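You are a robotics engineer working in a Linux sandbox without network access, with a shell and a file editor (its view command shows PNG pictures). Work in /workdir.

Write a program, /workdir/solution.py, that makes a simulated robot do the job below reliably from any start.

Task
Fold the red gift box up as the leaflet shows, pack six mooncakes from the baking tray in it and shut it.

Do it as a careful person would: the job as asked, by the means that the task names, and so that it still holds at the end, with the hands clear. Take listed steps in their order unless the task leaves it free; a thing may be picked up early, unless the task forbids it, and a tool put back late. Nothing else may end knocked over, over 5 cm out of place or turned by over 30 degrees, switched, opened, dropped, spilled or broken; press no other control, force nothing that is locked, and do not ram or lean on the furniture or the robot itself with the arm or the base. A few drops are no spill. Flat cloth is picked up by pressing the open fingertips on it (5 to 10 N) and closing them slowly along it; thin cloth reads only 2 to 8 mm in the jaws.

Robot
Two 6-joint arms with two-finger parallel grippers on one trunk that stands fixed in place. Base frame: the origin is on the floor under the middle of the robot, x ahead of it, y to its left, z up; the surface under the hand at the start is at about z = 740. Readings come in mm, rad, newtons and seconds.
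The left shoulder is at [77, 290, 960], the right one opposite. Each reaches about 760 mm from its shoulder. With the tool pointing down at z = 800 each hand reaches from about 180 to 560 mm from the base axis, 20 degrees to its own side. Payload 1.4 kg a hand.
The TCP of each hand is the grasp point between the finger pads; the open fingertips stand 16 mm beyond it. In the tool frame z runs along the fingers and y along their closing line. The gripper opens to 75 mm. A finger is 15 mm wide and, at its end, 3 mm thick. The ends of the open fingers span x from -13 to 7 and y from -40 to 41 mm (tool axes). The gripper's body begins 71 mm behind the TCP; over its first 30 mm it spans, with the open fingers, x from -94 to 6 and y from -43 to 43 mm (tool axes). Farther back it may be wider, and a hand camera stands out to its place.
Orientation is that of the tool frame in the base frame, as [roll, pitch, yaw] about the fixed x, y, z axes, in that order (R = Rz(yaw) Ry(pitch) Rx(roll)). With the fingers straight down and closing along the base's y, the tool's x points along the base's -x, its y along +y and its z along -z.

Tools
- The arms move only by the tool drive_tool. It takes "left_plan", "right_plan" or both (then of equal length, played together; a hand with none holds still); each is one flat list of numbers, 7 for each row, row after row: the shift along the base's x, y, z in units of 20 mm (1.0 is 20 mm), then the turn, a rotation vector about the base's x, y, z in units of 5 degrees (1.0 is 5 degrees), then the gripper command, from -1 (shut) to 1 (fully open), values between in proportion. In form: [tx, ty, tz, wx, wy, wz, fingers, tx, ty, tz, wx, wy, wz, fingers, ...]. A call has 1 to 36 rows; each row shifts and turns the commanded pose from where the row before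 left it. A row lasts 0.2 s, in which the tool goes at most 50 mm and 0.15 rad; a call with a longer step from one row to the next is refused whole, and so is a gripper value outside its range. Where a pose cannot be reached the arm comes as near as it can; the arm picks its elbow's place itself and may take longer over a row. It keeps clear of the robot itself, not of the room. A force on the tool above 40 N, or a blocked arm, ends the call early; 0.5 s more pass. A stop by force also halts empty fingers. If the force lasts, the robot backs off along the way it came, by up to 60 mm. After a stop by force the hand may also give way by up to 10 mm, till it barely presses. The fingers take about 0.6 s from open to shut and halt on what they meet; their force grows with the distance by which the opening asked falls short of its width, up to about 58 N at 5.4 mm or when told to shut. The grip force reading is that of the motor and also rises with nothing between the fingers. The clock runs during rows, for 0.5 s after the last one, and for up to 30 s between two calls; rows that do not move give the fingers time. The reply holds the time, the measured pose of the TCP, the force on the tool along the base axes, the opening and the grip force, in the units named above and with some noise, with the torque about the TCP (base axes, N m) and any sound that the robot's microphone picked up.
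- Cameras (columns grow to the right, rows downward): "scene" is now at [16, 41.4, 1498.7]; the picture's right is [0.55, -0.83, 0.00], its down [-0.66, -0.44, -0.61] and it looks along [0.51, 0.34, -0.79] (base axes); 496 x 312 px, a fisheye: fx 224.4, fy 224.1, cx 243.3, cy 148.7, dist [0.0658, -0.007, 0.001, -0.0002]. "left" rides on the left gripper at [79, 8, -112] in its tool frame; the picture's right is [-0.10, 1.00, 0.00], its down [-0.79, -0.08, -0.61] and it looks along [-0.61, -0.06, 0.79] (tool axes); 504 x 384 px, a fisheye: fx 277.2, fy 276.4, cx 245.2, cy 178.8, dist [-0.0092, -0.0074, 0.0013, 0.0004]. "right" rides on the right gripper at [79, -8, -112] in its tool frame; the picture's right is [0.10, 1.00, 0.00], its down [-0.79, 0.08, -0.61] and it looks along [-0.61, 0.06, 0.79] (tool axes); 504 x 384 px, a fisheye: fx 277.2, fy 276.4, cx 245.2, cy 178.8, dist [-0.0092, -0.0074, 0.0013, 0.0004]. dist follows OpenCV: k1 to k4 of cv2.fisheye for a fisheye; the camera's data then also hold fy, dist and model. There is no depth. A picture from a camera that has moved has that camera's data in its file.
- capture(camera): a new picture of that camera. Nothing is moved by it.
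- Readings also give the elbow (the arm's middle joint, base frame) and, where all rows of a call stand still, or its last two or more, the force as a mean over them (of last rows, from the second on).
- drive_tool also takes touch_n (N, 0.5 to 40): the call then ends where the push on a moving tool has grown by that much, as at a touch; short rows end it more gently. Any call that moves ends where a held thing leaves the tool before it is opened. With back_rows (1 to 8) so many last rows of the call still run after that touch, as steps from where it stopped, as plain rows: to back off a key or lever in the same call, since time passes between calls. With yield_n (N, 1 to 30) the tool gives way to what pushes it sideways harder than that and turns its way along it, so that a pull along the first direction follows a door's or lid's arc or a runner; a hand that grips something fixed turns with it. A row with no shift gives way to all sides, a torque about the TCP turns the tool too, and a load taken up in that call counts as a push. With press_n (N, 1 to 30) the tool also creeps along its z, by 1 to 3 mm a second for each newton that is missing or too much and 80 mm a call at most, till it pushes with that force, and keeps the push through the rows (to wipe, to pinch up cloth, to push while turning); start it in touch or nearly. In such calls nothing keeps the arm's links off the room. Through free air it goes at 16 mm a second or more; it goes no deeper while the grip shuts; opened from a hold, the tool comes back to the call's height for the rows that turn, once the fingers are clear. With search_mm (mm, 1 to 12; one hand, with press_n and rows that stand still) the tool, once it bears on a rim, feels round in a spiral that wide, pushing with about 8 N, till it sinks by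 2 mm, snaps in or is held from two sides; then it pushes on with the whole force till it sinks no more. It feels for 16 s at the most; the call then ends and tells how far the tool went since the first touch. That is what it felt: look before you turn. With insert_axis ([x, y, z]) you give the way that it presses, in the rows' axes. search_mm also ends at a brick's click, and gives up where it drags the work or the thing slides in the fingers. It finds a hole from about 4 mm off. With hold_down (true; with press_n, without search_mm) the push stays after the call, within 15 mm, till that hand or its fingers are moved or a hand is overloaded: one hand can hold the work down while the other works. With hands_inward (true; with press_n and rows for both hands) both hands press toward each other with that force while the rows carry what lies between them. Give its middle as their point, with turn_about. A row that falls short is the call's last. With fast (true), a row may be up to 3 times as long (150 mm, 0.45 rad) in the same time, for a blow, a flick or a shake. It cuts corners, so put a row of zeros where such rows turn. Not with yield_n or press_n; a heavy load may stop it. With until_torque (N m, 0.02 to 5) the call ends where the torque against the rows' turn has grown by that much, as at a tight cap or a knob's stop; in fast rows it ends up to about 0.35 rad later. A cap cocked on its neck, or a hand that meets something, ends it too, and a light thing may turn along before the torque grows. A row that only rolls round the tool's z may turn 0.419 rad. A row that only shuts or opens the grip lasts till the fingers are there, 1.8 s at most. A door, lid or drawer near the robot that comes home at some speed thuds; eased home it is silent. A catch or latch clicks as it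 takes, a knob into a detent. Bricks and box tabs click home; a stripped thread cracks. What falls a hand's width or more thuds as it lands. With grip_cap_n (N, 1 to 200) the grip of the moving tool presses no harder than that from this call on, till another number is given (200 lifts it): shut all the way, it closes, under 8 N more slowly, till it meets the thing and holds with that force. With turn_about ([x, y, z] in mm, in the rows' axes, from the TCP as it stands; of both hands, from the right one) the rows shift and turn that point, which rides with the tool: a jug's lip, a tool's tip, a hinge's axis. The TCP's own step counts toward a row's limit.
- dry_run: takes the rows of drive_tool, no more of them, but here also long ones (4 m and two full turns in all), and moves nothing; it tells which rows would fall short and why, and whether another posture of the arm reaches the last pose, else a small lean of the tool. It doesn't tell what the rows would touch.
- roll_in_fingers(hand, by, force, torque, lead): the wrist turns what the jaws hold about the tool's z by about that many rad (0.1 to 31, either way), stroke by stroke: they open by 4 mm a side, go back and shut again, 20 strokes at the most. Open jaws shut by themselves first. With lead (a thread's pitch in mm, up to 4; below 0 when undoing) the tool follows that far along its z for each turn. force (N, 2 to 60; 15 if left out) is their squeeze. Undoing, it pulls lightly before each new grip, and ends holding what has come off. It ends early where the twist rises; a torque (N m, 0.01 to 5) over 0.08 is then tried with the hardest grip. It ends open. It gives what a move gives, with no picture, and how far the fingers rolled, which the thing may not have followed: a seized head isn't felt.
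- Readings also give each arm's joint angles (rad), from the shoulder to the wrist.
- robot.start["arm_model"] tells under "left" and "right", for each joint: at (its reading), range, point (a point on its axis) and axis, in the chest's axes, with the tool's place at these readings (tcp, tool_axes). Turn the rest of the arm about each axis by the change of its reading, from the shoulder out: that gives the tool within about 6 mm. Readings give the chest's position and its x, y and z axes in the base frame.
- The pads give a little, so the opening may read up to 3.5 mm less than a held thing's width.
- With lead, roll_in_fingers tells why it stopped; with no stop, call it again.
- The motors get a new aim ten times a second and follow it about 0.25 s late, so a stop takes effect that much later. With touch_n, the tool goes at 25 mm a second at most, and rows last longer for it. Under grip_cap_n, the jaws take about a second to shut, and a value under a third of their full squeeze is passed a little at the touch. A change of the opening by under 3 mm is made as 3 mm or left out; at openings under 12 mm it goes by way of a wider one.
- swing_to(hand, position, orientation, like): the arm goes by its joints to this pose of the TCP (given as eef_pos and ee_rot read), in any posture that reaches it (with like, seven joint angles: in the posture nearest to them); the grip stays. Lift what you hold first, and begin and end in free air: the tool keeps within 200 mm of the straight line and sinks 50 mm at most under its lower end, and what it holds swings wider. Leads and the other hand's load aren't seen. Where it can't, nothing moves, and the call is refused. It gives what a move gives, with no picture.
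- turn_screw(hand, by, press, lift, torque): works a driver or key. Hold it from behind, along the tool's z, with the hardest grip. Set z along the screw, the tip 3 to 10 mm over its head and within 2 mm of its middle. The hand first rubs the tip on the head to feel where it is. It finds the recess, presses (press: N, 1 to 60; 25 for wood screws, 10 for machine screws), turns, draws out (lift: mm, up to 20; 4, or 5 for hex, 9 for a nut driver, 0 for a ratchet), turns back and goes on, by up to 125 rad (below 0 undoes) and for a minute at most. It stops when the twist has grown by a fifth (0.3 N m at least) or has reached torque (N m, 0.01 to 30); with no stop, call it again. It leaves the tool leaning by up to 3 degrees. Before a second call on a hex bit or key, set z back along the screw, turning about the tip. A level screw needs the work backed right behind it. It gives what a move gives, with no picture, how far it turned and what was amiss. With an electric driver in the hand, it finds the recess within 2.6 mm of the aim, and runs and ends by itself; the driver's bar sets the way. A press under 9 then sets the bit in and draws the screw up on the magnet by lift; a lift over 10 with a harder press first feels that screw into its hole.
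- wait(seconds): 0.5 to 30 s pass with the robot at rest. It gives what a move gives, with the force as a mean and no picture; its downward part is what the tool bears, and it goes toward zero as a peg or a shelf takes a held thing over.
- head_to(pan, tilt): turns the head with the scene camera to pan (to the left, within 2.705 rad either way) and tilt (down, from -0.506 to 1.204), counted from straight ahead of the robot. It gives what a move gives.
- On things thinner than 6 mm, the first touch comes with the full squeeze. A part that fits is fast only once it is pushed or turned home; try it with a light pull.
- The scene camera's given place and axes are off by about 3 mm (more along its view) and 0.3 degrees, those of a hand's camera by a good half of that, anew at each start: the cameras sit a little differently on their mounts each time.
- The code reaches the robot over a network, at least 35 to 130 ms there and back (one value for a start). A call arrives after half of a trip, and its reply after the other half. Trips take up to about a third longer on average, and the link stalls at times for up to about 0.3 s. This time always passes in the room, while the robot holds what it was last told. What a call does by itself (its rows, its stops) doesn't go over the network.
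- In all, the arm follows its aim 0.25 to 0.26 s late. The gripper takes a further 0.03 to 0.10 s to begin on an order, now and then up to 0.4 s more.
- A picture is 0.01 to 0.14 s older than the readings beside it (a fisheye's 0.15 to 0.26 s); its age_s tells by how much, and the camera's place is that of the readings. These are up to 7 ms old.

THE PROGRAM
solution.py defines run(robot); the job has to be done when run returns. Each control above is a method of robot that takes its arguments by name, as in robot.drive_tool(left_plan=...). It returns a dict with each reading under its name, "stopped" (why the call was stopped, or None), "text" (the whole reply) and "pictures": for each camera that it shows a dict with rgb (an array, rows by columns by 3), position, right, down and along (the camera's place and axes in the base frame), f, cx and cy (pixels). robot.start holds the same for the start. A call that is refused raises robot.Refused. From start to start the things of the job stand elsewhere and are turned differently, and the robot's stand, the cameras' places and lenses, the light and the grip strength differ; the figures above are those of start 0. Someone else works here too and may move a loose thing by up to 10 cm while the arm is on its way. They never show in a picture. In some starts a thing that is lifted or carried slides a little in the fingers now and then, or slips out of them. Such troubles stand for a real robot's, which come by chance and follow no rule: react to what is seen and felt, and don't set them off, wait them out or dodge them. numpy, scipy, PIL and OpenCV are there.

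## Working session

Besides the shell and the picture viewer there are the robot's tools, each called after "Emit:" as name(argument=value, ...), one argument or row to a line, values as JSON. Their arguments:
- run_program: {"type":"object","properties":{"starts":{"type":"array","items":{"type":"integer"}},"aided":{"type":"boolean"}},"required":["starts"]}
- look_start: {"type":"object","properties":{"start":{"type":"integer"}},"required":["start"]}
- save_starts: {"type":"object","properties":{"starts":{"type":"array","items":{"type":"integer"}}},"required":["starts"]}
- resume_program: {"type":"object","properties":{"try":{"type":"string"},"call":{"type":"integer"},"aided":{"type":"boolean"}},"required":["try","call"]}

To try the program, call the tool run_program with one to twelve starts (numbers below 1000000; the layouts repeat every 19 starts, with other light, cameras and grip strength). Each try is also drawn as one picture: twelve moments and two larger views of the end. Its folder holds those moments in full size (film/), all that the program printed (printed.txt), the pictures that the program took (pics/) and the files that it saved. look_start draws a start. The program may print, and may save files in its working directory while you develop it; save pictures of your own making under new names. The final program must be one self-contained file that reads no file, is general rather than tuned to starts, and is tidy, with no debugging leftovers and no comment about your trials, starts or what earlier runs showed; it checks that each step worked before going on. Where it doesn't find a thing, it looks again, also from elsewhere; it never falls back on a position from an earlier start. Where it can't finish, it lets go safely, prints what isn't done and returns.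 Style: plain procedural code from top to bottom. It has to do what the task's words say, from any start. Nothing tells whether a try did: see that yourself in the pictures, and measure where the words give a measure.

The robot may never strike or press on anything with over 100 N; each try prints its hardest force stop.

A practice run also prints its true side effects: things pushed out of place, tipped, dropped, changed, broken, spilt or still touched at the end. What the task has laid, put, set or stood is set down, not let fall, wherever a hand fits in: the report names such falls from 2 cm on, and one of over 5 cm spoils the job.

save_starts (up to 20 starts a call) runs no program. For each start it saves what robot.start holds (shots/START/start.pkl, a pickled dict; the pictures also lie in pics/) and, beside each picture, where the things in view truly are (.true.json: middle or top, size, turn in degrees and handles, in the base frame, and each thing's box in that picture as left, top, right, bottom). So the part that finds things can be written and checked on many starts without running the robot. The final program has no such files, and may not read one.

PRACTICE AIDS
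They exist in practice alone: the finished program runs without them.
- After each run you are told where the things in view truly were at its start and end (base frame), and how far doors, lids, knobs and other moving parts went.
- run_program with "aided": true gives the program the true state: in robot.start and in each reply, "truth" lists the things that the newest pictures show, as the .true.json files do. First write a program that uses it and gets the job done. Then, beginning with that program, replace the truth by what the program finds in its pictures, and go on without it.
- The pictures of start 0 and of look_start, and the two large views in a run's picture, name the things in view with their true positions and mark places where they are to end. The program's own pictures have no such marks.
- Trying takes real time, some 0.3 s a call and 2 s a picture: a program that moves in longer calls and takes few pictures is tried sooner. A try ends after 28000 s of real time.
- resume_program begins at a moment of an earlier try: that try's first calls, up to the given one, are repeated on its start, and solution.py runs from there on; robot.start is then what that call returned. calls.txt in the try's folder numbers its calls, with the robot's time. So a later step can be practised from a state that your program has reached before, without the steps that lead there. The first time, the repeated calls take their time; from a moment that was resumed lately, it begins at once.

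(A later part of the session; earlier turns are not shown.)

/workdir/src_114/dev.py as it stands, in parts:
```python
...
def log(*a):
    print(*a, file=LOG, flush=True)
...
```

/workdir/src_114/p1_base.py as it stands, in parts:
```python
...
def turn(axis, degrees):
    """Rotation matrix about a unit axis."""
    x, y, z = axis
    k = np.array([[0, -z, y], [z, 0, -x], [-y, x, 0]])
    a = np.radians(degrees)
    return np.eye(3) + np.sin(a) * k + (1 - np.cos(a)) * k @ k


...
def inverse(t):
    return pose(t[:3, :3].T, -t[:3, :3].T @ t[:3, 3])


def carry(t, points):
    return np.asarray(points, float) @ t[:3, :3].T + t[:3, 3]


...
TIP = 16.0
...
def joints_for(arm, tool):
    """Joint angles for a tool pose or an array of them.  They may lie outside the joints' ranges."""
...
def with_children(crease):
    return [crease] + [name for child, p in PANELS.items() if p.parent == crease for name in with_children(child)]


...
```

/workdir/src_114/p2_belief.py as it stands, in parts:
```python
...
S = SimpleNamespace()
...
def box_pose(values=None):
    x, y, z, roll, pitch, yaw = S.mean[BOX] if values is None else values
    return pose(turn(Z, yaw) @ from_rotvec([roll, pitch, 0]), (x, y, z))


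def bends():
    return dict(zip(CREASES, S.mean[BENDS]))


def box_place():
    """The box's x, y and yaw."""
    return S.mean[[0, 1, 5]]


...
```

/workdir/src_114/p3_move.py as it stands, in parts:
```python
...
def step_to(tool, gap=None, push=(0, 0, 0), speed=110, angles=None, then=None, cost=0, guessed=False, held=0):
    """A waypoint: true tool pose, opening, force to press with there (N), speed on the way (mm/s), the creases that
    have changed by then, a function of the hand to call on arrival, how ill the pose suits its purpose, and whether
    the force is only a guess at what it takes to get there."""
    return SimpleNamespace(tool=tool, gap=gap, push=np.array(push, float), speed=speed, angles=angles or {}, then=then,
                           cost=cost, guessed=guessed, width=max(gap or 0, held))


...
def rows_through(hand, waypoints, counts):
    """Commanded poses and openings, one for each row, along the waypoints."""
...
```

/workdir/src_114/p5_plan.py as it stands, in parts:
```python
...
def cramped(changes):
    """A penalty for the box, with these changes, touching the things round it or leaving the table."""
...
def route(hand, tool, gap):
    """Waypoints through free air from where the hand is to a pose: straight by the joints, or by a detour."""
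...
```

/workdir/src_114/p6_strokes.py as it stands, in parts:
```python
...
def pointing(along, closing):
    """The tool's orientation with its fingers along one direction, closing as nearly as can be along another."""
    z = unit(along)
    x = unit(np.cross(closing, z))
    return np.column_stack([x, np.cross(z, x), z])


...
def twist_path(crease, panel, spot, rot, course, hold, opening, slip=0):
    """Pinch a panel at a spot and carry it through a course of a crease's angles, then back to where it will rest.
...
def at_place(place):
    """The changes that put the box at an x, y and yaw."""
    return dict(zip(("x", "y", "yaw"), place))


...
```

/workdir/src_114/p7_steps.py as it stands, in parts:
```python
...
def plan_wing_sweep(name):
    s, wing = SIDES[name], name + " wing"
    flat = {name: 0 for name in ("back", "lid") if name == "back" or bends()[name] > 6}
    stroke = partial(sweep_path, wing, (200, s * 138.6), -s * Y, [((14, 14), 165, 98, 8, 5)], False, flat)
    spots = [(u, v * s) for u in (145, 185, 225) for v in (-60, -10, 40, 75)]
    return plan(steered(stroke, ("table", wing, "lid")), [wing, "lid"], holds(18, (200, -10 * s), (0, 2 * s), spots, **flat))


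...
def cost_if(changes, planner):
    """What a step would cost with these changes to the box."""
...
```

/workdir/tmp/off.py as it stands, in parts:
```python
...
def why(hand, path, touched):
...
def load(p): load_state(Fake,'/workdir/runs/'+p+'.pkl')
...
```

```bash
cd /workdir; ./s.sh 114_start94 330; ./f.sh 114_start94 362 392 160 'lw|back|lid'; cat src/p3_move.py | sed -n 1,158p
```

```text
#354 sbw | back=10 ~front=100/90 ~top=90/81 ~inner=89/98
#363 slw | lw=53 
#374 flw !rhwsoiw@377 |  ~top=90/81 ~inner=89/98
#380 flw !rhwsoiw@381 |  ~top=90/81 ~inner=89/98
#384 flw !rhwsoiw@385 |  ~top=90/81 ~inner=89/98
#389 flw !rhwsoiw@390 |  ~top=90/81 ~inner=89/98
#394 flw !rhwsoiw@395 |  ~top=90/81 ~inner=89/98
#399 flw !rhwsoiw@400 |  ~top=90/81 ~inner=89/98
#402 flw !rhwsoiw@403 |  ~top=90/81 ~inner=89/98
#406 flw !rhwsoiw@407 |  ~top=90/81 ~inner=89/98
#411 flw !rhwsoiw@412 |  ~top=90/81 ~inner=89/98
#416 flw !rhwsoiw@417 |  ~top=90/81 ~inner=89/98
#421 flw !rhwsoiw@422 |  ~top=90/81 ~inner=89/98
FAILED
#362 l [-53 103 76] e [-0 2 -2] [12] F [2 -1 -1] gap 44 0 |back=10
#364 l [-114 305 241] e [0 -0 -3] [] F [-1 0 -0] gap 75 0 |
#365 look scene n=380 ok=0.99 chi=1 mis=9871 box [448 128 10] err [3 5 0] OFF front=98/90 top=90/81 inner=89/98 |
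#363 look left n=242 ok=0.89 chi=5 mis=790 box [448 128 10] err [3 5 0] OFF front=100/90 top=90/81 inner=89/98 |back=10
DONE starting the back wall call 365 t 825 |
===== starting the left wing
PLAN 0 twist l (228, 111) z[0 -0 -0]x[-0 -0 -0]
#366 l [181 153 71] e [-0 3 -1] [] F [-3 0 0] gap 75 0 |back=10
#367 look left n=87 ok=0.90 chi=1 mis=2923 box [448 128 10] err [3 5 0] |back=10
#369 l [225 107 36] e [0 0 0] [45] F [-6 0 1] gap 75 0 |lw=1 back=10
#370 l [225 106 37] e [1 -0 0] [45] F [-1 -0 1] gap 1 55 |lw=44 lid=4 back=8
#371 l [225 87 44] e [1 -5 4] [105] F [-6 2 1] gap 1 56 |lw=104 lid=4 back=8
wait|lw=104 lid=4 back=8
#373 l [187 137 67] e [-0 -1 -4] [51] F [3 -0 -1] gap 29 0 |lw=53 back=8
#375 l [-114 305 242] e [-0 -1 -2] [] F [1 0 1] gap 74 0 |lw=53
#376 look scene n=382 ok=0.98 chi=7 mis=9890 box [441 123 8] err [3 5 0] OFF front=99/90 top=90/81 inner=89/98 |lw=53
#374 look left n=125 ok=0.99 chi=5 mis=2102 box [441 123 8] err [3 5 0] |back=8
DONE starting the left wing call 376 t 846 |lw=53
===== folding the left wing
PLAN 0 sweep l (200, 138) z[0 -0 -0]x[-0 -1 0] hold ((145, -60),) z[0 0 -0]x[-0 0 0]
#377 r [112 -73 42] e [-32 -13 -57] [] F [1 -0 -0] stopped in row 17 (right hand): the arm was blocked; the commanded pose is now the measured one |back=8
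TROUBLE the right hand was stopped on its way
#378 r [99 -90 117] e [4 5 13] [] F [-10 -2 -1] gap 75 0 |back=8
#379 r [-199 -415 252] e [7 2 8] [] F [2 -0 1] gap 75 0 |
RECALL right [6 3 8]
#380 look scene n=380 ok=0.98 chi=1 mis=9885 box [441 123 8] err [3 5 0] OFF front=98/90 top=90/81 inner=89/98 |
===== folding the left wing
PLAN 0 sweep l (200, 138) z[0 -0 -0]x[-0 -1 0] hold ((145, -60),) z[0 0 -0]x[-0 0 0]
#381 r [116 -69 45] e [-28 -9 -54] [] F [1 0 -0] stopped in row 17 (right hand): the arm was blocked; the commanded pose is now the measured one |back=8
TROUBLE the right hand was stopped on its way
#382 r [97 -89 104] e [-0 3 -2] [] F [-3 -1 -2] gap 75 0 |back=8
#383 r [-202 -417 243] e [3 0 0] [] F [3 1 1] gap 75 0 |
#384 look scene n=378 ok=0.98 chi=0 mis=9749 box [441 123 8] err [3 5 0] OFF front=97/90 top=90/81 inner=89/98 |
===== folding the left wing
PLAN 0 sweep l (200, 138) z[0 -0 -0]x[0 0 -0] hold ((145, -60),) z[0 0 -0]x[-0 0 0]
#385 r [113 -73 26] e [-31 -13 -73] [] F [1 1 -2] stopped in row 17 (right hand): the arm was blocked; the commanded pose is now the measured one |back=8
TROUBLE the right hand was stopped on its way
#386 r [110 -86 116] e [15 9 28] [] F [7 2 -0] gap 75 0 |back=8
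#387 r [-166 -399 257] e [39 18 14] [] F [0 1 -0] gap 75 0 |
#388 r [-208 -420 248] e [-2 -2 4] [] F [2 -0 0] gap 75 0 |
RECALL right [-2 -2 4]
#389 look scene n=380 ok=0.98 chi=0 mis=9808 box [441 123 8] err [3 5 0] OFF front=97/90 top=90/81 inner=89/98 |
===== folding the left wing
PLAN 0 sweep l (200, 138) z[0 -0 -0]x[0 0 -0] hold ((145, -60),) z[0 0 -0]x[-0 0 0]
#390 r [108 -75 28] e [-36 -15 -71] [] F [4 1 -2] stopped in row 17 (right hand): the arm was blocked; the commanded pose is now the measured one |back=8
TROUBLE the right hand was stopped on its way
#391 r [103 -89 115] e [12 8 24] [] F [0 0 -0] gap 75 0 |back=8
#392 r [-174 -401 255] e [32 15 12] [] F [-2 0 -2] gap 75 0 |

# ---------------------------------------------------------------- moving

LAG = np.array([0.22, 0.72, 0.55, 0.6, 0.58, 0.45])      # degrees that friction holds each joint back
GIVE = np.array([0.72, 0.72, 0.72, 5.7, 5.7, 5.7])      # degrees that each joint yields per N m


def step_to(tool, gap=None, push=(0, 0, 0), speed=110, angles=None, then=None, cost=0, guessed=False, held=0):
    """A waypoint: true tool pose, opening, force to press with there (N), speed on the way (mm/s), the creases that
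    have changed by then, a function of the hand to call on arrival, how ill the pose suits its purpose, and whether
    the force is only a guess at what it takes to get there."""
    return SimpleNamespace(tool=tool, gap=gap, push=np.array(push, float), speed=speed, angles=angles or {}, then=then,
                           cost=cost, guessed=guessed, width=max(gap or 0, held))


def joints_to_reach(hand, tool):
    """The joint readings at which the tool truly has this pose."""
    arm, hidden = S.arm[hand], S.mean[ARMS[hand]]
    q = joints_for(arm, tool)
    for _ in range(2):
        read = chain(arm, q)[0]
        q = joints_for(arm, nudged(tool, difference(read, true_tool(arm, q, read, S.sense[hand], hidden))))
    return q


def aim_for(hand, q, sense, push):
    """The pose to command so that the soft arm comes to rest at q, pressing with this force."""
    arm = S.arm[hand]
    tool, points, axes = chain(arm, q)
    torque = np.cross(axes, carry(tool, TIP * Z) - points) @ push / 1000
    return within_range(arm, q + LAG * sense + (1 + FLEX) * GIVE * torque)


def within_range(arm, q):
    return chain(arm, np.clip(q, np.maximum(arm.range[:, 0] + 1.2, (-180, -180, 17, -180, -180, -180)), arm.range[:, 1] - 1.2))[0]


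def rows_through(hand, waypoints, counts):
    """Commanded poses and openings, one for each row, along the waypoints."""
    last = S.goal[hand] or step_to(tool_pose(hand))
    q, sense, gap, rows = read_joints(hand), S.sense[hand].copy(), S.gap[hand], []
    for point, count in zip(waypoints, counts):
        step, gap_end = difference(point.tool, last.tool), gap if point.gap is None else point.gap
        for t in np.arange(1, count + 1) / count:
            before, q = q, joints_to_reach(hand, nudged(last.tool, t * step))
            sense = np.clip(sense + (q - before) / 0.15, -1, 1)
            rows.append((aim_for(hand, q, sense, last.push + t * (point.push - last.push)), gap + t * (gap_end - gap)))
        last, gap = point, gap_end
    return rows


def play(rows, **options):
    """Play rows of commanded poses and openings, given for one hand or both.  Returns how many were played in full."""
    steps = {}
    for hand, sequence in rows.items():
        poses = [S.aim[hand]] + [aim for aim, _ in sequence]
        steps[hand] = [difference(b, a) for a, b in zip(poses, poses[1:])]
    plans, sources = {hand: [] for hand in rows}, []
    for i in range(len(steps[hand])):
        pieces = int(max(max(np.linalg.norm(s[i][:3]) / 48, np.linalg.norm(s[i][3:]) / 8.3) for s in steps.values())) + 1
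        sources += [i] * pieces
        for hand in rows:
            opening = np.clip(rows[hand][i][1] / 37.5 - 1, -1, 1)
            plans[hand] += [[*(steps[hand][i][:3] / 20 / pieces), *(steps[hand][i][3:] / 5 / pieces), opening]] * pieces
    for first in range(0, len(sources), 36):
        act("drive_tool", **{h + "_plan": np.ravel(p[first:first + 36]).tolist() for h, p in plans.items()}, **options)
        if S.now["stopped"] or "out of reach" in S.now["text"]:
            for hand in HANDS if S.now["stopped"] else rows:
                S.aim[hand] = read_pose(hand)
                S.gap[hand] = S.gap[hand] if hand in S.holding or S.now[hand + "_grip_force"] > 2 else S.now[hand + "_finger_gap"]
            trace("drive", S.now, rows)  #D
            row = re.search(r"row (\d+)", S.now["stopped"] or "")
            return sources[min(first + (int(row[1]) - 1 if row else 0), len(sources) - 1)]
    for hand, sequence in rows.items():
        S.aim[hand], S.gap[hand] = sequence[-1]
    trace("drive", S.now, rows)  #D
    return len(steps[hand])


def send(rows, **options):
    """Play rows, and tell whether they ran to their end.  Card that slips off fingers which were not meant to hold it
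    ends a call, too; then both hands take up their work again."""
    idle = {hand: (S.aim[hand], S.gap[hand]) for hand in HANDS}
    for _ in range(8):
        count, played = len(next(iter(rows.values()))), play(rows, **options)
        stop = S.now["stopped"] or ""
        if played == count:
            return True
        if "left the tool" not in stop or any(f"({hand} hand)" in stop for hand in S.holding):
            break
        rows, options = {hand: rows.get(hand, [idle[hand]] * count)[min(played + 1, count - 1):] for hand in HANDS}, {}
    S.goal = {hand: None if stop or hand in rows else goal for hand, goal in S.goal.items()}
    return False


def move(paths, **options):
    """Take one hand or both through their waypoints, in step with each other."""
    counts = []
    for i in range(len(next(iter(paths.values())))):
        need = 1
        for hand, path in paths.items():
            last = path[i - 1] if i else S.goal[hand] or step_to(tool_pose(hand))
            step = difference(path[i].tool, last.tool)
            gap = next((p.gap for p in path[:i][::-1] if p.gap is not None), S.gap[hand])
            squeeze = 0 if path[i].gap is None else abs(path[i].gap - gap)
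            far = max(np.linalg.norm(step[:3]), 3.2 * np.linalg.norm(step[3:]), squeeze, 2 * np.linalg.norm(path[i].push - last.push))
            need = max(need, int(np.ceil(far / (0.2 * path[i].speed))))
        counts.append(need)
    rows = {hand: rows_through(hand, path, counts) for hand, path in paths.items()}
    for hand, path in paths.items():
        S.goal[hand] = path[-1]
    return send(rows, **options)


def allowed(hand, path):
    """Ask the robot whether it would play a path, with the other arm where it is."""
    aims = [S.aim[hand]] + [aim for aim, _ in rows_through(hand, path, [1] * len(path))][:36]
    rows = [[*(difference(b, a) / (20, 20, 20, 5, 5, 5)), -1] for a, b in zip(aims, aims[1:])]
    text = ask("dry_run", **{hand + "_plan": np.ravel(rows).tolist()})["text"]
    if "fall short" in text: log('DRY', text[:200])  #D
    S.refusals += "other arm" in text
    return "fall short" not in text


def go(hand, *waypoints, **options):
    return move({hand: list(waypoints)}, **options)


def tip_error(hand, point):
    return carry(tool_pose(hand), TIP * Z) - carry(point.tool, TIP * Z)


def got_there(hand):
    """Whether the hand has reached its waypoint, rather than landed on something."""
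    error = tip_error(hand, S.goal[hand])
    return bool(error[2] < 9 and np.linalg.norm(error) < 15)


def recall_aim(hand):
    """A stop leaves the commanded pose unknown by some millimetres.  In free air, the readings tell where it is."""
    if np.linalg.norm(tip_error(hand, S.goal[hand])) > 4:
        log('RECALL', hand, tip_error(hand, S.goal[hand]))  #D
        S.aim[hand] = nudged(S.aim[hand], 0.85 * difference(aim_for(hand, read_joints(hand), S.sense[hand], np.zeros(3)), S.aim[hand]))


def settle(hand):
    """In free air: creep joint by joint until the tool is where it was sent."""
    arm, goal = S.arm[hand], S.goal[hand]
    for _ in range(4):
        if np.linalg.norm(tip_error(hand, goal) * (1, 1, 0.4)) < 1.5:
            return
        q = read_joints(hand)
        aimed = joints_for(arm, S.aim[hand])
        error = joints_to_reach(hand, goal.tool) - q
        lead = aimed - q
        against = np.maximum(0.55 * LAG - lead * np.sign(error), 0)
        ahead = aimed + np.where(np.abs(error) > 0.06, error + against * np.sign(error), 0)
        send({hand: [(within_range(arm, ahead), S.gap[hand])] * 2})
```

```bash
cd /workdir; sed -n 377,378p runs/114_start94/calls.txt | cut -c1-400; cat > tmp/o10.py <<'E'
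exec(open('/workdir/tmp/off.py').read())
load('114_start94/state_376'); S.setbacks=0
p=plan_wing_sweep('left'); hand,stroke,hold,_=p.make.args; print(p.cost,hand)
r=route('right',hold()[0].tool,0); B=inverse(box_pose())
for w in r+[step_to(hold()[0].tool,0)]:
    q=joints_for(S.arm['right'],w.tool); print(q.round(), carry(B@w.tool,TIP*Z).round(), (B@w.tool)[:3,2].round(1))
print(S.arm['right'].range.T)
S.goal['right']=None
rows=rows_through('right',r,[1]*len(r))
for a,_ in rows: print(joints_for(S.arm['right'],a).round(),end=' ')
E
OMP_NUM_THREADS=1 python3 tmp/o10.py; tail -8 tmp/off.py; grep -n "^#377 \|^#381 " runs/114_start94/log.txt | cut -c1-600
```

```text
377 855.4 s drive_tool
378 857.3 s drive_tool
23.277963260930527 left
[-1. 11. 89. 75. 88.  9.] [-143. -397.  233.] [ 0.1  0.  -1. ]
[ 3. 20. 81. 70. 86. 18.] [ -80. -368.  220.] [ 0.2  0.1 -1. ]
[ 7. 28. 74. 64. 84. 26.] [ -21. -331.  204.] [ 0.2  0.1 -1. ]
[12. 37. 66. 59. 82. 35.] [  31. -286.  185.] [ 0.3  0.2 -0.9]
[16. 45. 58. 54. 80. 44.] [  75. -235.  166.] [ 0.4  0.2 -0.9]
[20. 54. 50. 48. 78. 52.] [ 110. -179.  144.] [ 0.4  0.3 -0.9]
[24. 62. 42. 43. 76. 61.] [ 133. -120.  122.] [ 0.4  0.4 -0.8]
[28. 71. 35. 37. 74. 70.] [145. -60. 100.] [ 0.5  0.5 -0.8]
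[28. 71. 35. 37. 74. 70.] [145. -60. 100.] [ 0.5  0.5 -0.8]
[[-148.  -88.    2.  -88.    2. -118.]
 [ 173.  118.  175.   88.  178.  118.]]
[-1. 17. 84. 81. 89. 12.] [ 3. 25. 75. 76. 87. 21.] [ 7. 34. 66. 71. 85. 29.] [11. 43. 57. 67. 82. 38.] [15. 52. 48. 62. 80. 46.] [19. 61. 38. 59. 78. 55.] [23. 72. 24. 56. 76. 64.] [27. 83. 17. 54. 74. 72.]     for o in sorted(out,reverse=True)[:n]: print('    ',*o)
import json, glob
class Shot:
    def __init__(s, st): s.start = st
    def capture(s, camera): return s.start
def start_view(i, cam='scene'):
    st = pickle.load(open(f'/workdir/shots/{i}/start.pkl','rb')); begin(Shot(st))
    return take_picture(cam), json.load(open(f'/workdir/shots/{i}/pics/000_{cam}.true.json'))['things']
446:#377 t=855 r tip [112.9 -73.4  42.1] e [-32.1 -13.4 -57.9] [] F [ 1.4 -0.1 -0.5] gap 0.0 40.0 stopped in row 17 (right hand): the arm was blocked; the commanded pose is now the measured one | box=[438 118 741   8   0] back=8 rs=90 ['stopped in row 17 (right hand): the arm was blocked; the commanded pose is now the measured one']
454:#381 t=870 r tip [116.6 -69.6  45.6] e [-28.4  -9.6 -54.4] [] F [ 1.1  0.5 -0.7] gap 0.0 37.0 stopped in row 17 (right hand): the arm was blocked; the commanded pose is now the measured one | box=[438 118 741   8   0] back=8 rs=90 ['stopped in row 17 (right hand): the arm was blocked; the commanded pose is now the measured one']
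```

```bash
cd /workdir; cat > tmp/o10.py <<'E'
exec(open('/workdir/tmp/off.py').read())
load('114_start83/state_348'); S.setbacks=0
print({k:round(v) for k,v in bends().items()}, box_place())
for k,(p,h,c) in S.things.items():
    if 'cake' not in k: print(k, inverse(p)[:3,3].round(), h.round())
s=1;wing='left wing'
from collections import Counter
c=Counter()
for top in (105,75):
  for u in (210,228):
    for pitch in range(-10,51,10):
      for flip in (1,-1):
        path=twist_path(wing, wing, (u, s * 111), turn(Z, s * pitch) @ pointing(-s * Y, flip * Z), np.linspace(45, top, 4), 1, 75)
        r=why('left',path,('table',*with_children('back')))
        if flip==1 or r[1]>-10: print(top,u,pitch,flip,r[0],round(r[1]),end='; ')
E
OMP_NUM_THREADS=1 python3 tmp/o10.py; echo; grep -n "place\|MOVE\|=====" runs/114_start77/log.txt | tail -22 | cut -c1-80
```

```text
{'front': 94, 'top': 90, 'inner': 89, 'back': 16, 'lid': -1, 'flap': -1, 'left side': 90, 'left front ear': 90, 'left back ear': 88, 'left wing': 0, 'right side': 92, 'right front ear': 90, 'right back ear': 85, 'right wing': 0} [409.7 220.9  16.1]
tray [474. -43. 746.] [135.  95.   6.]
leaflet [234. 626. 869.] [220.  20. 160.]
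leaflet's foot [248. 639. 740.] [220. 105.   4.]
105 210 -10 1 J6+ -66; 105 210 0 1 J6+ -66; 105 210 0 -1 J3- -3; 105 210 10 1 J6+ -67; 105 210 20 1 J6- -65; 105 210 30 1 J6- -61; 105 210 40 1 J6- -66; 105 210 50 1 J6- -64; 105 228 -10 1 J6+ -66; 105 228 0 1 J6+ -66; 105 228 10 1 J6- -67; 105 228 10 -1 leaflet/cam@0 -9; 105 228 20 1 J6- -64; 105 228 30 1 J6- -61; 105 228 40 1 J6- -66; 105 228 50 1 J6- -64; 75 210 -10 1 J6- -67; 75 210 0 1 J6+ -67; 75 210 10 1 J6+ -67; 75 210 20 1 J6- -65; 75 210 30 1 J6- -55; 75 210 40 1 J6- -53; 75 210 50 1 J6- -52; 75 228 -10 1 J6- -67; 75 228 0 1 J6+ -67; 75 228 10 1 J6+ -67; 75 228 20 1 J6- -64; 75 228 30 1 J6- -55; 75 228 40 1 J6- -53; 75 228 50 1 J6- -52; 
433:===== folding the left wing
434:   place [360 190  20] 6 inf
435:   place [400 190  30] 11 inf
436:   place [320 190  30] 13 36.0
437:   place [360 230  10] 13 28.0
438:   place [360 250  30] 14 inf
439:   place [360 170  40] 15 inf
440:   place [420 230  20] 15 inf
441:   place [300 210  10] 16 12.0
442:MOVE [396.9 185.2  28.7] [300 210  10] inf 4.268289165415397
481:===== starting the right wing
490:===== starting the right wing
505:===== folding the right wing
534:===== folding the right wing
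562:===== folding the right wing
592:===== folding the right wing
593:   place [300 200   0] 4 29.0
628:===== folding the right wing
629:   place [300 200   0] 4 36.0
630:   place [290 270   0] 8 28.0
660:===== folding the right wing
661:   place [300 200   0] 4 33.0
```

```bash
cd /workdir; ./s.sh 114_start88 470; grep -n "place\|MOVE\|in box" runs/114_start88/log.txt | tail -80 | head -32 | cut -c1-80 | tr '\n' ';'; echo; n=$(grep -n "===== shutting" runs/114_start79/log.txt | head -1 | cut -d: -f1); c=$(sed -n "$((n-1))p" runs/114_start79/log.txt | grep -o 'call [0-9]*' | cut -c6-); python3 tmp/sw2.py 114_start79 $c $((c+75))
```

```text
#471 mrfc |  
#471 pm1 |  
#491 pm2 |  
#511 pm3 !chm@512 |  
#516 pm3 |  
#536 pm4 |  
#557 pm5 |  
#575 pm5 !pothf@575 |  
#576 pm5 !pothf@576 |  
#577 pm5 !pothf@577 |  
#578 pm5 !pothf@578 |  
FAILED
510:MOVE [286.9 265.9   4.5] [355 180  30] 49.33244733041777 2.2714747524314305;544:   place [355 135  45] 2 5.0;545:MOVE [357.6 181.2  28.1] [355 135  45] inf 0.0;570:   place [355 135  45] 0 18.0;573:   place [355 135  45] 0 17.0;588:   in box [-25.2  61.1];593:   place [355 135  45] 0 16.0;610:   in box [33.9 54.7];636:   in box [-29.  -56.4];637:   in box [-24.8  60.8];660:   in box [33.3 56.1];661:   in box [-30.6 -59.3];662:   in box [32.2  0.3];663:   in box [-22.9  57.5];683:   in box [ 34.3 -67.1];684:   in box [-30.4 -57.7];688:   place [355 135  45] 0 inf;689:   place [375 175  45] 9 inf;690:   place [315 135  55] 9 inf;691:   place [315 155  35] 10 inf;692:   place [355 175  65] 12 inf;693:   place [355 175  25] 13 inf;694:   place [315 195  45] 14 inf;695:   place [415 195  45] 15 inf;696:   place [335 115  55] 16 inf;697:   place [295 175  65] 16 inf;698:   place [295 195  25] 18 inf;699:   place [395 195  65] 18 inf;700: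   place [335 135  35] 19 inf;701:   place [375 195  35] 20 inf;702:   place [335 195  55] 21 inf;703:   place [335 135  65] 22 inf;
look [-4.8 -1.1 -0.7]; 
===== shutting the lid; look [-4.7 -1.1 -0.8]; 641l(250,114)e(-1,1,-10) 30/-1/60; 642l(219,154)e(1,0,-5) 42/0/60; 643l(179,182)e(1,0,-6) 55/3/60; 644l(134,199)e(2,3,-6) 66/5/61; 645l(86,206)e(2,4,-5) 78/7/62; 646l(38,204)e(0,3,-4) 90/9/63; 647l(3,191)e(2,1,-2) 90/22/63; 648l(-31,168)e(1,0,-2) -/38/63; look [-2.6 -1.4 -1.1]; 652r(-19,137)e(1,-1,2) 90/38/63; 653r(-42,114)e(-2,0,-6) -/46/61; 656r(-57,107)e(0,0,-1) -/55/61; 657r(-64,102)e(-1,0,-2) -/60/61; 658r(-69,99)e(-1,-1,-1) -/66/61; look [-3.  -2.9 -1. ]; 662l(84,5)e(2,2,2) 90/66/61; 663r(-31,87)e(-4,-2,0) 90/65/115; 664r(-36,68)e(-3,-3,0) 90/75/115; 665r(-58,71)e(17,2,20) 86/78/89 BOX(-12,-13,1); 667r(-74,100)e(4,6,1) 86/67/66; look [-4.7 -0.2 -1.2]flap=59/65; 
===== folding the flap; look [-4.4 -0.6 -0.8];  BOX(-2,-2,0);  BOX(13,11,0); look [-5.  -0.5 -0.7]; look [-4.7 -0.6 -0.4]; look [-4.3 -0.4 -0.5]; 684r(85,194)e(1,-1,-1) -/-/65; 685r(87,196)e(3,-1,2) 48/-/49; 686r(82,177)e(2,-2,-4) 46/-/96; 688r(31,204)e(3,2,-4) -/-/66; look [-5.  -0.1 -0.6]back=49/44 lid=40/45; look [-4.7 -0.2 -0.7]; 
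===== shutting the lid; look [-4.4 -0.5 -0.6]; 695l(122,151)e(2,-3,-1) 44/45/66; 696l(92,159)e(0,-3,2) 54/46/66; 697l(77,122)e(1,-2,1) 61/50/66; 698l(68,95)e(-5,1,8) 64/60/65; 699l(71,91)e(-4,1,8) 64/60/65; 700l(55,89)e(-6,0,11) 65/60/65 BOX(-3,-13,5); 701l(42,83)e(-7,3,11) 65/60/65 BOX(-8,-9,4); look [ 5.6 21.5 -9.6]back=90/66 lid=52/59 flap=75/65; look [-5.8  0.3 -0.5]; 
TROUBLE the box has moved; look [-5.1  0.8 -0.8]; 
===== shutting the lid; look [-4.7  0.8 -0.7]
```

```bash
cd /workdir; cat > tmp/lid.sh <<'E'
#!/bin/bash
# lid.sh dir: first shutting from the prop on
n=$(grep -n "===== shutting" runs/$1/log.txt | head -1 | cut -d: -f1); [ -z "$n" ] && exit
c=$(head -$n runs/$1/log.txt | grep -o '^#[0-9]*' | tail -1 | cut -c2-); echo -n "$1: "; python3 tmp/sw2.py $1 $c $((c+${2:-45})) | tr '\n' ' ' | sed -E 's/.*(look \[[^]]*\][^;]*; [0-9]+l\(8[0-9],[0-9]\))/\1/' | cut -c1-${3:-330}; echo
E
chmod +x tmp/lid.sh; for s in 76 81 85 86 90 91 92 79; do tmp/lid.sh 114_start$s; done
```

```text
114_start76: look [ 2.6 -1.6 -1.4]; 614l(85,7)e(3,-2,4) 90/66/60; 615r(-32,86)e(-4,-3,0) 90/67/113; 616r(-36,68)e(-4,-4,0) 90/77/113; 617r(-77,47)e(-1,-3,-5) 88/95/85 BOX(-9,-10,-1); 619r(-80,95)e(-2,0,-3) 88/95/85; look [ 3.5 -2.2 -0.8]flap=92/85;  ===== pressing the lid down; look [ 3.4 -2.4 -0.5]flap=92/85; 627l(-55,47)e(0,3,-5) 88/95/-; 

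114_start81: look [ 5.3 -2.8 -0.6]; 631l(83,7)e(2,1,4) 90/66/60; 632r(-29,88)e(-2,-3,1) 90/66/115; 633r(-34,70)e(-2,-3,2) 90/76/115; 634r(-78,47)e(-2,-3,-5) 89/94/86 BOX(-5,-5,0); 636r(-82,98)e(-3,2,-1) 88/95/85; look [ 6.  -4.5 -0.9]flap=92/85;  ===== pressing the lid down; look [ 5.9 -4.5 -0.8]flap=92/85; 644l(-53,47)e(2,3,-5) 88/95/-; 646

114_start85: look [-3.9  4.8 -0.5]; 736l(85,4)e(3,-1,1) 90/67/60 BOX(-1,-1,-1); 737r(-31,86)e(-4,-1,0) 90/69/112; 738r(-35,68)e(-3,-1,0) 90/79/112; 739r(-79,49)e(-3,-2,-3) 89/94/86 BOX(-4,-4,1); 741r(-82,93)e(-4,3,-5) 88/95/85; look [-2.1  2.6 -0.4];  ===== pressing the lid down; look [-2.2  2.6 -0.3]flap=92/85; 749l(-54,46)e(1,4,-6) 88/95/8

114_start86: look [-1.7 -0.   0.2]; 710l(84,4)e(2,2,1) 90/66/60; 711r(-31,84)e(-3,-3,-3) 90/68/113; 712r(-34,68)e(-2,-3,0) 90/77/113; 713r(-79,47)e(-4,-4,-4) 90/93/88 BOX(-9,-9,0); 715r(-83,92)e(-4,-1,-7) 89/93/87; look [ 0.6 -3.2 -0.3];  ===== pressing the lid down; look [ 0.5 -3.2 -0.2]flap=92/87; 723l(-53,46)e(2,4,-6) -/93/87; 725l(-54,11

114_start90: look [-4.6  1.7 -0.1]; 650l(83,5)e(1,0,2) 90/67/61; 651r(-31,88)e(-3,-1,1) 90/67/114; 652r(-36,69)e(-3,-1,1) 90/76/114; 653r(-74,47)e(2,-2,-4) 90/92/88 BOX(-10,-10,0); 655r(-79,96)e(0,1,-2) 90/93/88; look [-3.1  1.9  0.2]flap=92/88;  ===== pressing the lid down; look [-3.3  1.5  0.5]flap=92/88; 663l(-54,48)e(1,2,-4) 90/93/-; 665

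114_start91: look [-6.8  1.5  0.6]; 670l(82,4)e(1,1,1) 90/67/60; 671r(-30,86)e(-2,-2,0) 90/66/114 BOX(-2,-1,0); 672r(-35,67)e(-2,-2,-1) 90/76/114; 673r(-80,47)e(-4,-1,-5) 90/93/87 BOX(-4,-5,0); 675r(-81,96)e(-3,1,-3) 89/94/86; look [-5.1 -0.1  0.1];  ===== pressing the lid down; look [-5.1 -0.3  0.4]flap=92/86; 683l(-53,47)e(2,7,-5) 89/94/86

114_start92: look [-6.6  3.6 -0.3]; 721l(83,2)e(2,1,-1) 90/66/60; 722r(-30,87)e(-3,-3,0) 90/66/115; 723r(-35,68)e(-3,-3,0) 90/76/115; 724r(-80,46)e(-5,-4,-5) 90/93/87 BOX(-3,-3,0); 726r(-81,97)e(-3,1,-1) 90/93/87; look [-3.5 -0.8 -0.7]flap=92/87;  ===== pressing the lid down; look [-3.6 -1.  -0.5]flap=92/87; 734l(-56,46)e(-1,6,-6) -/93/-; 73

114_start79: look [-3.  -2.9 -1. ]; 662l(84,5)e(2,2,2) 90/66/61; 663r(-31,87)e(-4,-2,0) 90/65/115; 664r(-36,68)e(-3,-3,0) 90/75/115; 665r(-58,71)e(17,2,20) 86/78/89 BOX(-12,-13,1); 667r(-74,100)e(4,6,1) 86/67/66; look [-4.7 -0.2 -1.2]flap=59/65;  ===== folding the flap; look [-4.4 -0.6 -0.8];  BOX(-2,-2,0);  BOX(13,11,0); look [-5.  -0.5 -0.
```

```bash
cd /workdir; cat > tmp/o10.py <<'E'
exec(open('/workdir/tmp/off.py').read())
load('114_start83/state_348'); S.setbacks=0
s=1;wing='left wing'
for u in (210,228):
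    for pitch in range(0,51,10):
        path=twist_path(wing, wing, (u, s * 111), turn(Z, s * pitch) @ pointing(-s * Y, -Z), np.linspace(45, 90, 4), 1, 75)
        r=why('left',path,('table',*with_children('back')))
        print(u,pitch,r[0],round(r[1]),end='; ')
print()
pl=partial(plan_wing_start,'left')
for yaw in (-10,0,10,20,30,45):
    print(yaw,' | '.join(' '.join(f'{min(cost_if(at_place((x,y,yaw)),pl),99):2.0f}/{min(cramped(at_place((x,y,yaw))),9):1.0f}' for x in (300,340,380,420)) for y in (130,170,210,250)))
E
OMP_NUM_THREADS=1 python3 tmp/o10.py; sed -n '/^def note_leaflet/,/^def note_tray/p' src/p4_vision.py; grep -n "^def slack" -A6 src/p1_base.py
```

```text
210 0 J3- -9; 210 10 leaflet/link@11 -19; 210 20 leaflet/link@0 -47; 210 30 leaflet/link@11 -42; 210 40 leaflet/link@0 -38; 210 50 leaflet/link@11 -35; 228 0 J3- -23; 228 10 leaflet/cam@0 -9; 228 20 leaflet/link@0 -47; 228 30 leaflet/link@0 -42; 228 40 leaflet/link@11 -40; 228 50 leaflet/link@11 -38; 
-10  0/9  0/9  0/9  4/9 |  0/9  0/9  0/9  4/9 |  0/3  0/9  0/9  4/9 | 99/0 10/0 14/3 10/0
0  0/9  0/9  0/9  0/9 |  0/9  0/9  0/9  0/9 | 99/4 11/8  1/9  0/9 | 99/0 99/0 99/0 99/0
10  0/9  0/9  0/9  0/9 | 99/9 11/9  0/9  0/9 | 99/0 99/1 99/1  6/8 | 99/0 99/0 99/0 99/0
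20 10/9  1/9  0/9  0/9 | 99/1 99/9 99/9  5/9 | 99/0 99/0 99/0 99/3 | 99/0 99/0 99/0 99/0
30 99/3 19/9  4/9  4/9 | 99/0 99/0 99/9 99/9 | 99/0 99/0 99/0 99/1 | 99/0 99/0 99/0 99/0
45 99/0 99/0 99/9 15/9 | 99/0 99/0 99/1 99/9 | 99/9 99/0 99/0 99/1 | 99/9 99/3 99/0 99/0
def note_leaflet(foot):
    board = foot @ pose(turn(X, -27), leaflet_place(0, 150)) @ pose(place=10 * Y)
    S.things["leaflet"], S.things["leaflet's foot"] = block(board, (440, 40, 320)), block(foot, (440, 210, 8))


def note_tray(cakes):
145:def slack(arm, q):
146-    """By how many degrees the joints stay off their stops, and the elbow off a stretched arm."""
147-    low = np.maximum(arm.range[:, 0], (-180, -180, 25, -180, 10, -180))
148-    high = np.minimum(arm.range[:, 1], (180, 180, 180, 180, 170, 180))
149-    return np.minimum(q - low, high - q).min(-1)
150-
151-
```

```bash
cd /workdir; python3 - <<'E'
import glob,re
for f in sorted(glob.glob('runs/*/log.txt')):
    d=f.split('/')[1]
    if int(d[:3])<85: continue
    L=open(f).read().split('\n'); out=[]
    for i,l in enumerate(L):
        if l.startswith('===== folding the right wing'):
            j=next((k for k in range(i+1,len(L)) if L[k].startswith('=====')),len(L))
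            pl=[x for x in L[i:j] if x.startswith('PLAN') and 'sweep' in x]
            bx=[x for x in L[i:j] if 'look scene' in x]
            if pl and bx: out.append(re.sub(r' +',' ',re.search(r'sweep (\w)',pl[0])[1]+re.search(r'z\[.*?\]',pl[0])[0]+re.search(r'box (\[.*?\])',bx[-1])[1]+' '.join(re.findall(r'rw=\d+',bx[-1]))))
    n=int(d.split('start')[1])
    if out and (n%19 in (1,7,8,10,12,13,15,16,17) or len(out)>1): print(d[:3],n,n%19,*out[:2])
E
```

```text
089 20 1 rz[ 0.5 0.5 -0.8][297.3 225.5 15.6] rz[ 0.6 0.3 -0.8][296.8 225.1 15.4]
089 29 10 rz[ 0.3 0.2 -0.9][299.7 192. 1.6]
089 32 13 rz[ 0.2 0.3 -0.9][314.5 165.4 5.7] rz[ 0.3 0.2 -0.9][314.6 165.4 5.7]
094 26 7 rz[ 0.3 0.4 -0.9][288.6 261. 3.3]
094 33 14 rz[ 0.2 0.1 -1. ][325.8 127.2 -5. ] rz[ 0.2 0.1 -1. ][325.6 126.9 -5.2]
094 34 15 rz[ 0.2 -0.1 -1. ][333.4 121.6 -2.4]
094 35 16 rz[ 0.3 -0. -0.9][376.1 169.4 -17.2]rw=76 rz[ 0.2 0.3 -0.9][375.3 168. -16.4]
094 36 17 rz[ 0.6 -0.3 -0.8][314.4 193.9 7.9] rz[ 0.6 -0.3 -0.8][313.9 194.1 7.7]
095 39 1 rz[ 0.7 -0.4 -0.6][303. 203.7 14.2] rz[ 0.7 -0.4 -0.6][301.9 203.2 14.2]
095 45 7 rz[ 0.6 0.2 -0.8][311.4 230.2 11.6] rz[ 0.6 0.3 -0.8][311.3 229.7 11.4]
095 46 8 rz[ 0.3 0.4 -0.9][288.1 262.3 3.1] rz[ 0.3 0.4 -0.9][285.2 262.2 2.6]
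095 54 16 rz[ 0.3 0.2 -0.9][298.4 195.1 -0.3]
106 43 5 rz[ 0.3 0.2 -0.9][343. 124.1 2.9] rz[ 0.3 0.2 -0.9][343. 124.2 2.9]
106 44 6 rz[ 0.3 0.4 -0.9][336.3 143.4 0.9] rz[ 0.2 0.5 -0.9][336.1 143.4 0.6]
106 49 11 rz[ 0.3 0.2 -0.9][338.4 132.7 1.2] rz[ 0.3 0.2 -0.9][337.8 132.3 0.9]
106 51 13 rz[ 0.2 0.3 -0.9][319.9 176.8 -3. ]
106 55 17 rz[ 0.7 -0.4 -0.6][283.5 193.6 28.5] rz[ 0.6 0.2 -0.8][282.9 193.2 28.6]
114 77 1 rz[ 0.7 -0.4 -0.6][298.6 205.8 14.3] rz[ 0.7 -0.4 -0.6][299. 205.9 14.3]
114 79 3 rz[ 0.3 0.2 -0.9][339.7 146.8 1.4] rz[ 0.3 0.2 -0.9][339.4 146.3 1.1]
114 86 10 rz[ 0.3 0.4 -0.9][290.9 267.1 3.8]
114 88 12 rz[ 0.3 0.6 -0.8][286.2 265.3 4.2]
114 91 15 rz[ 0.3 0.2 -0.9][340.9 138.9 5.4]
114 92 16 rz[ 0.3 0. -0.9][309.6 129.6 -0.1]
```

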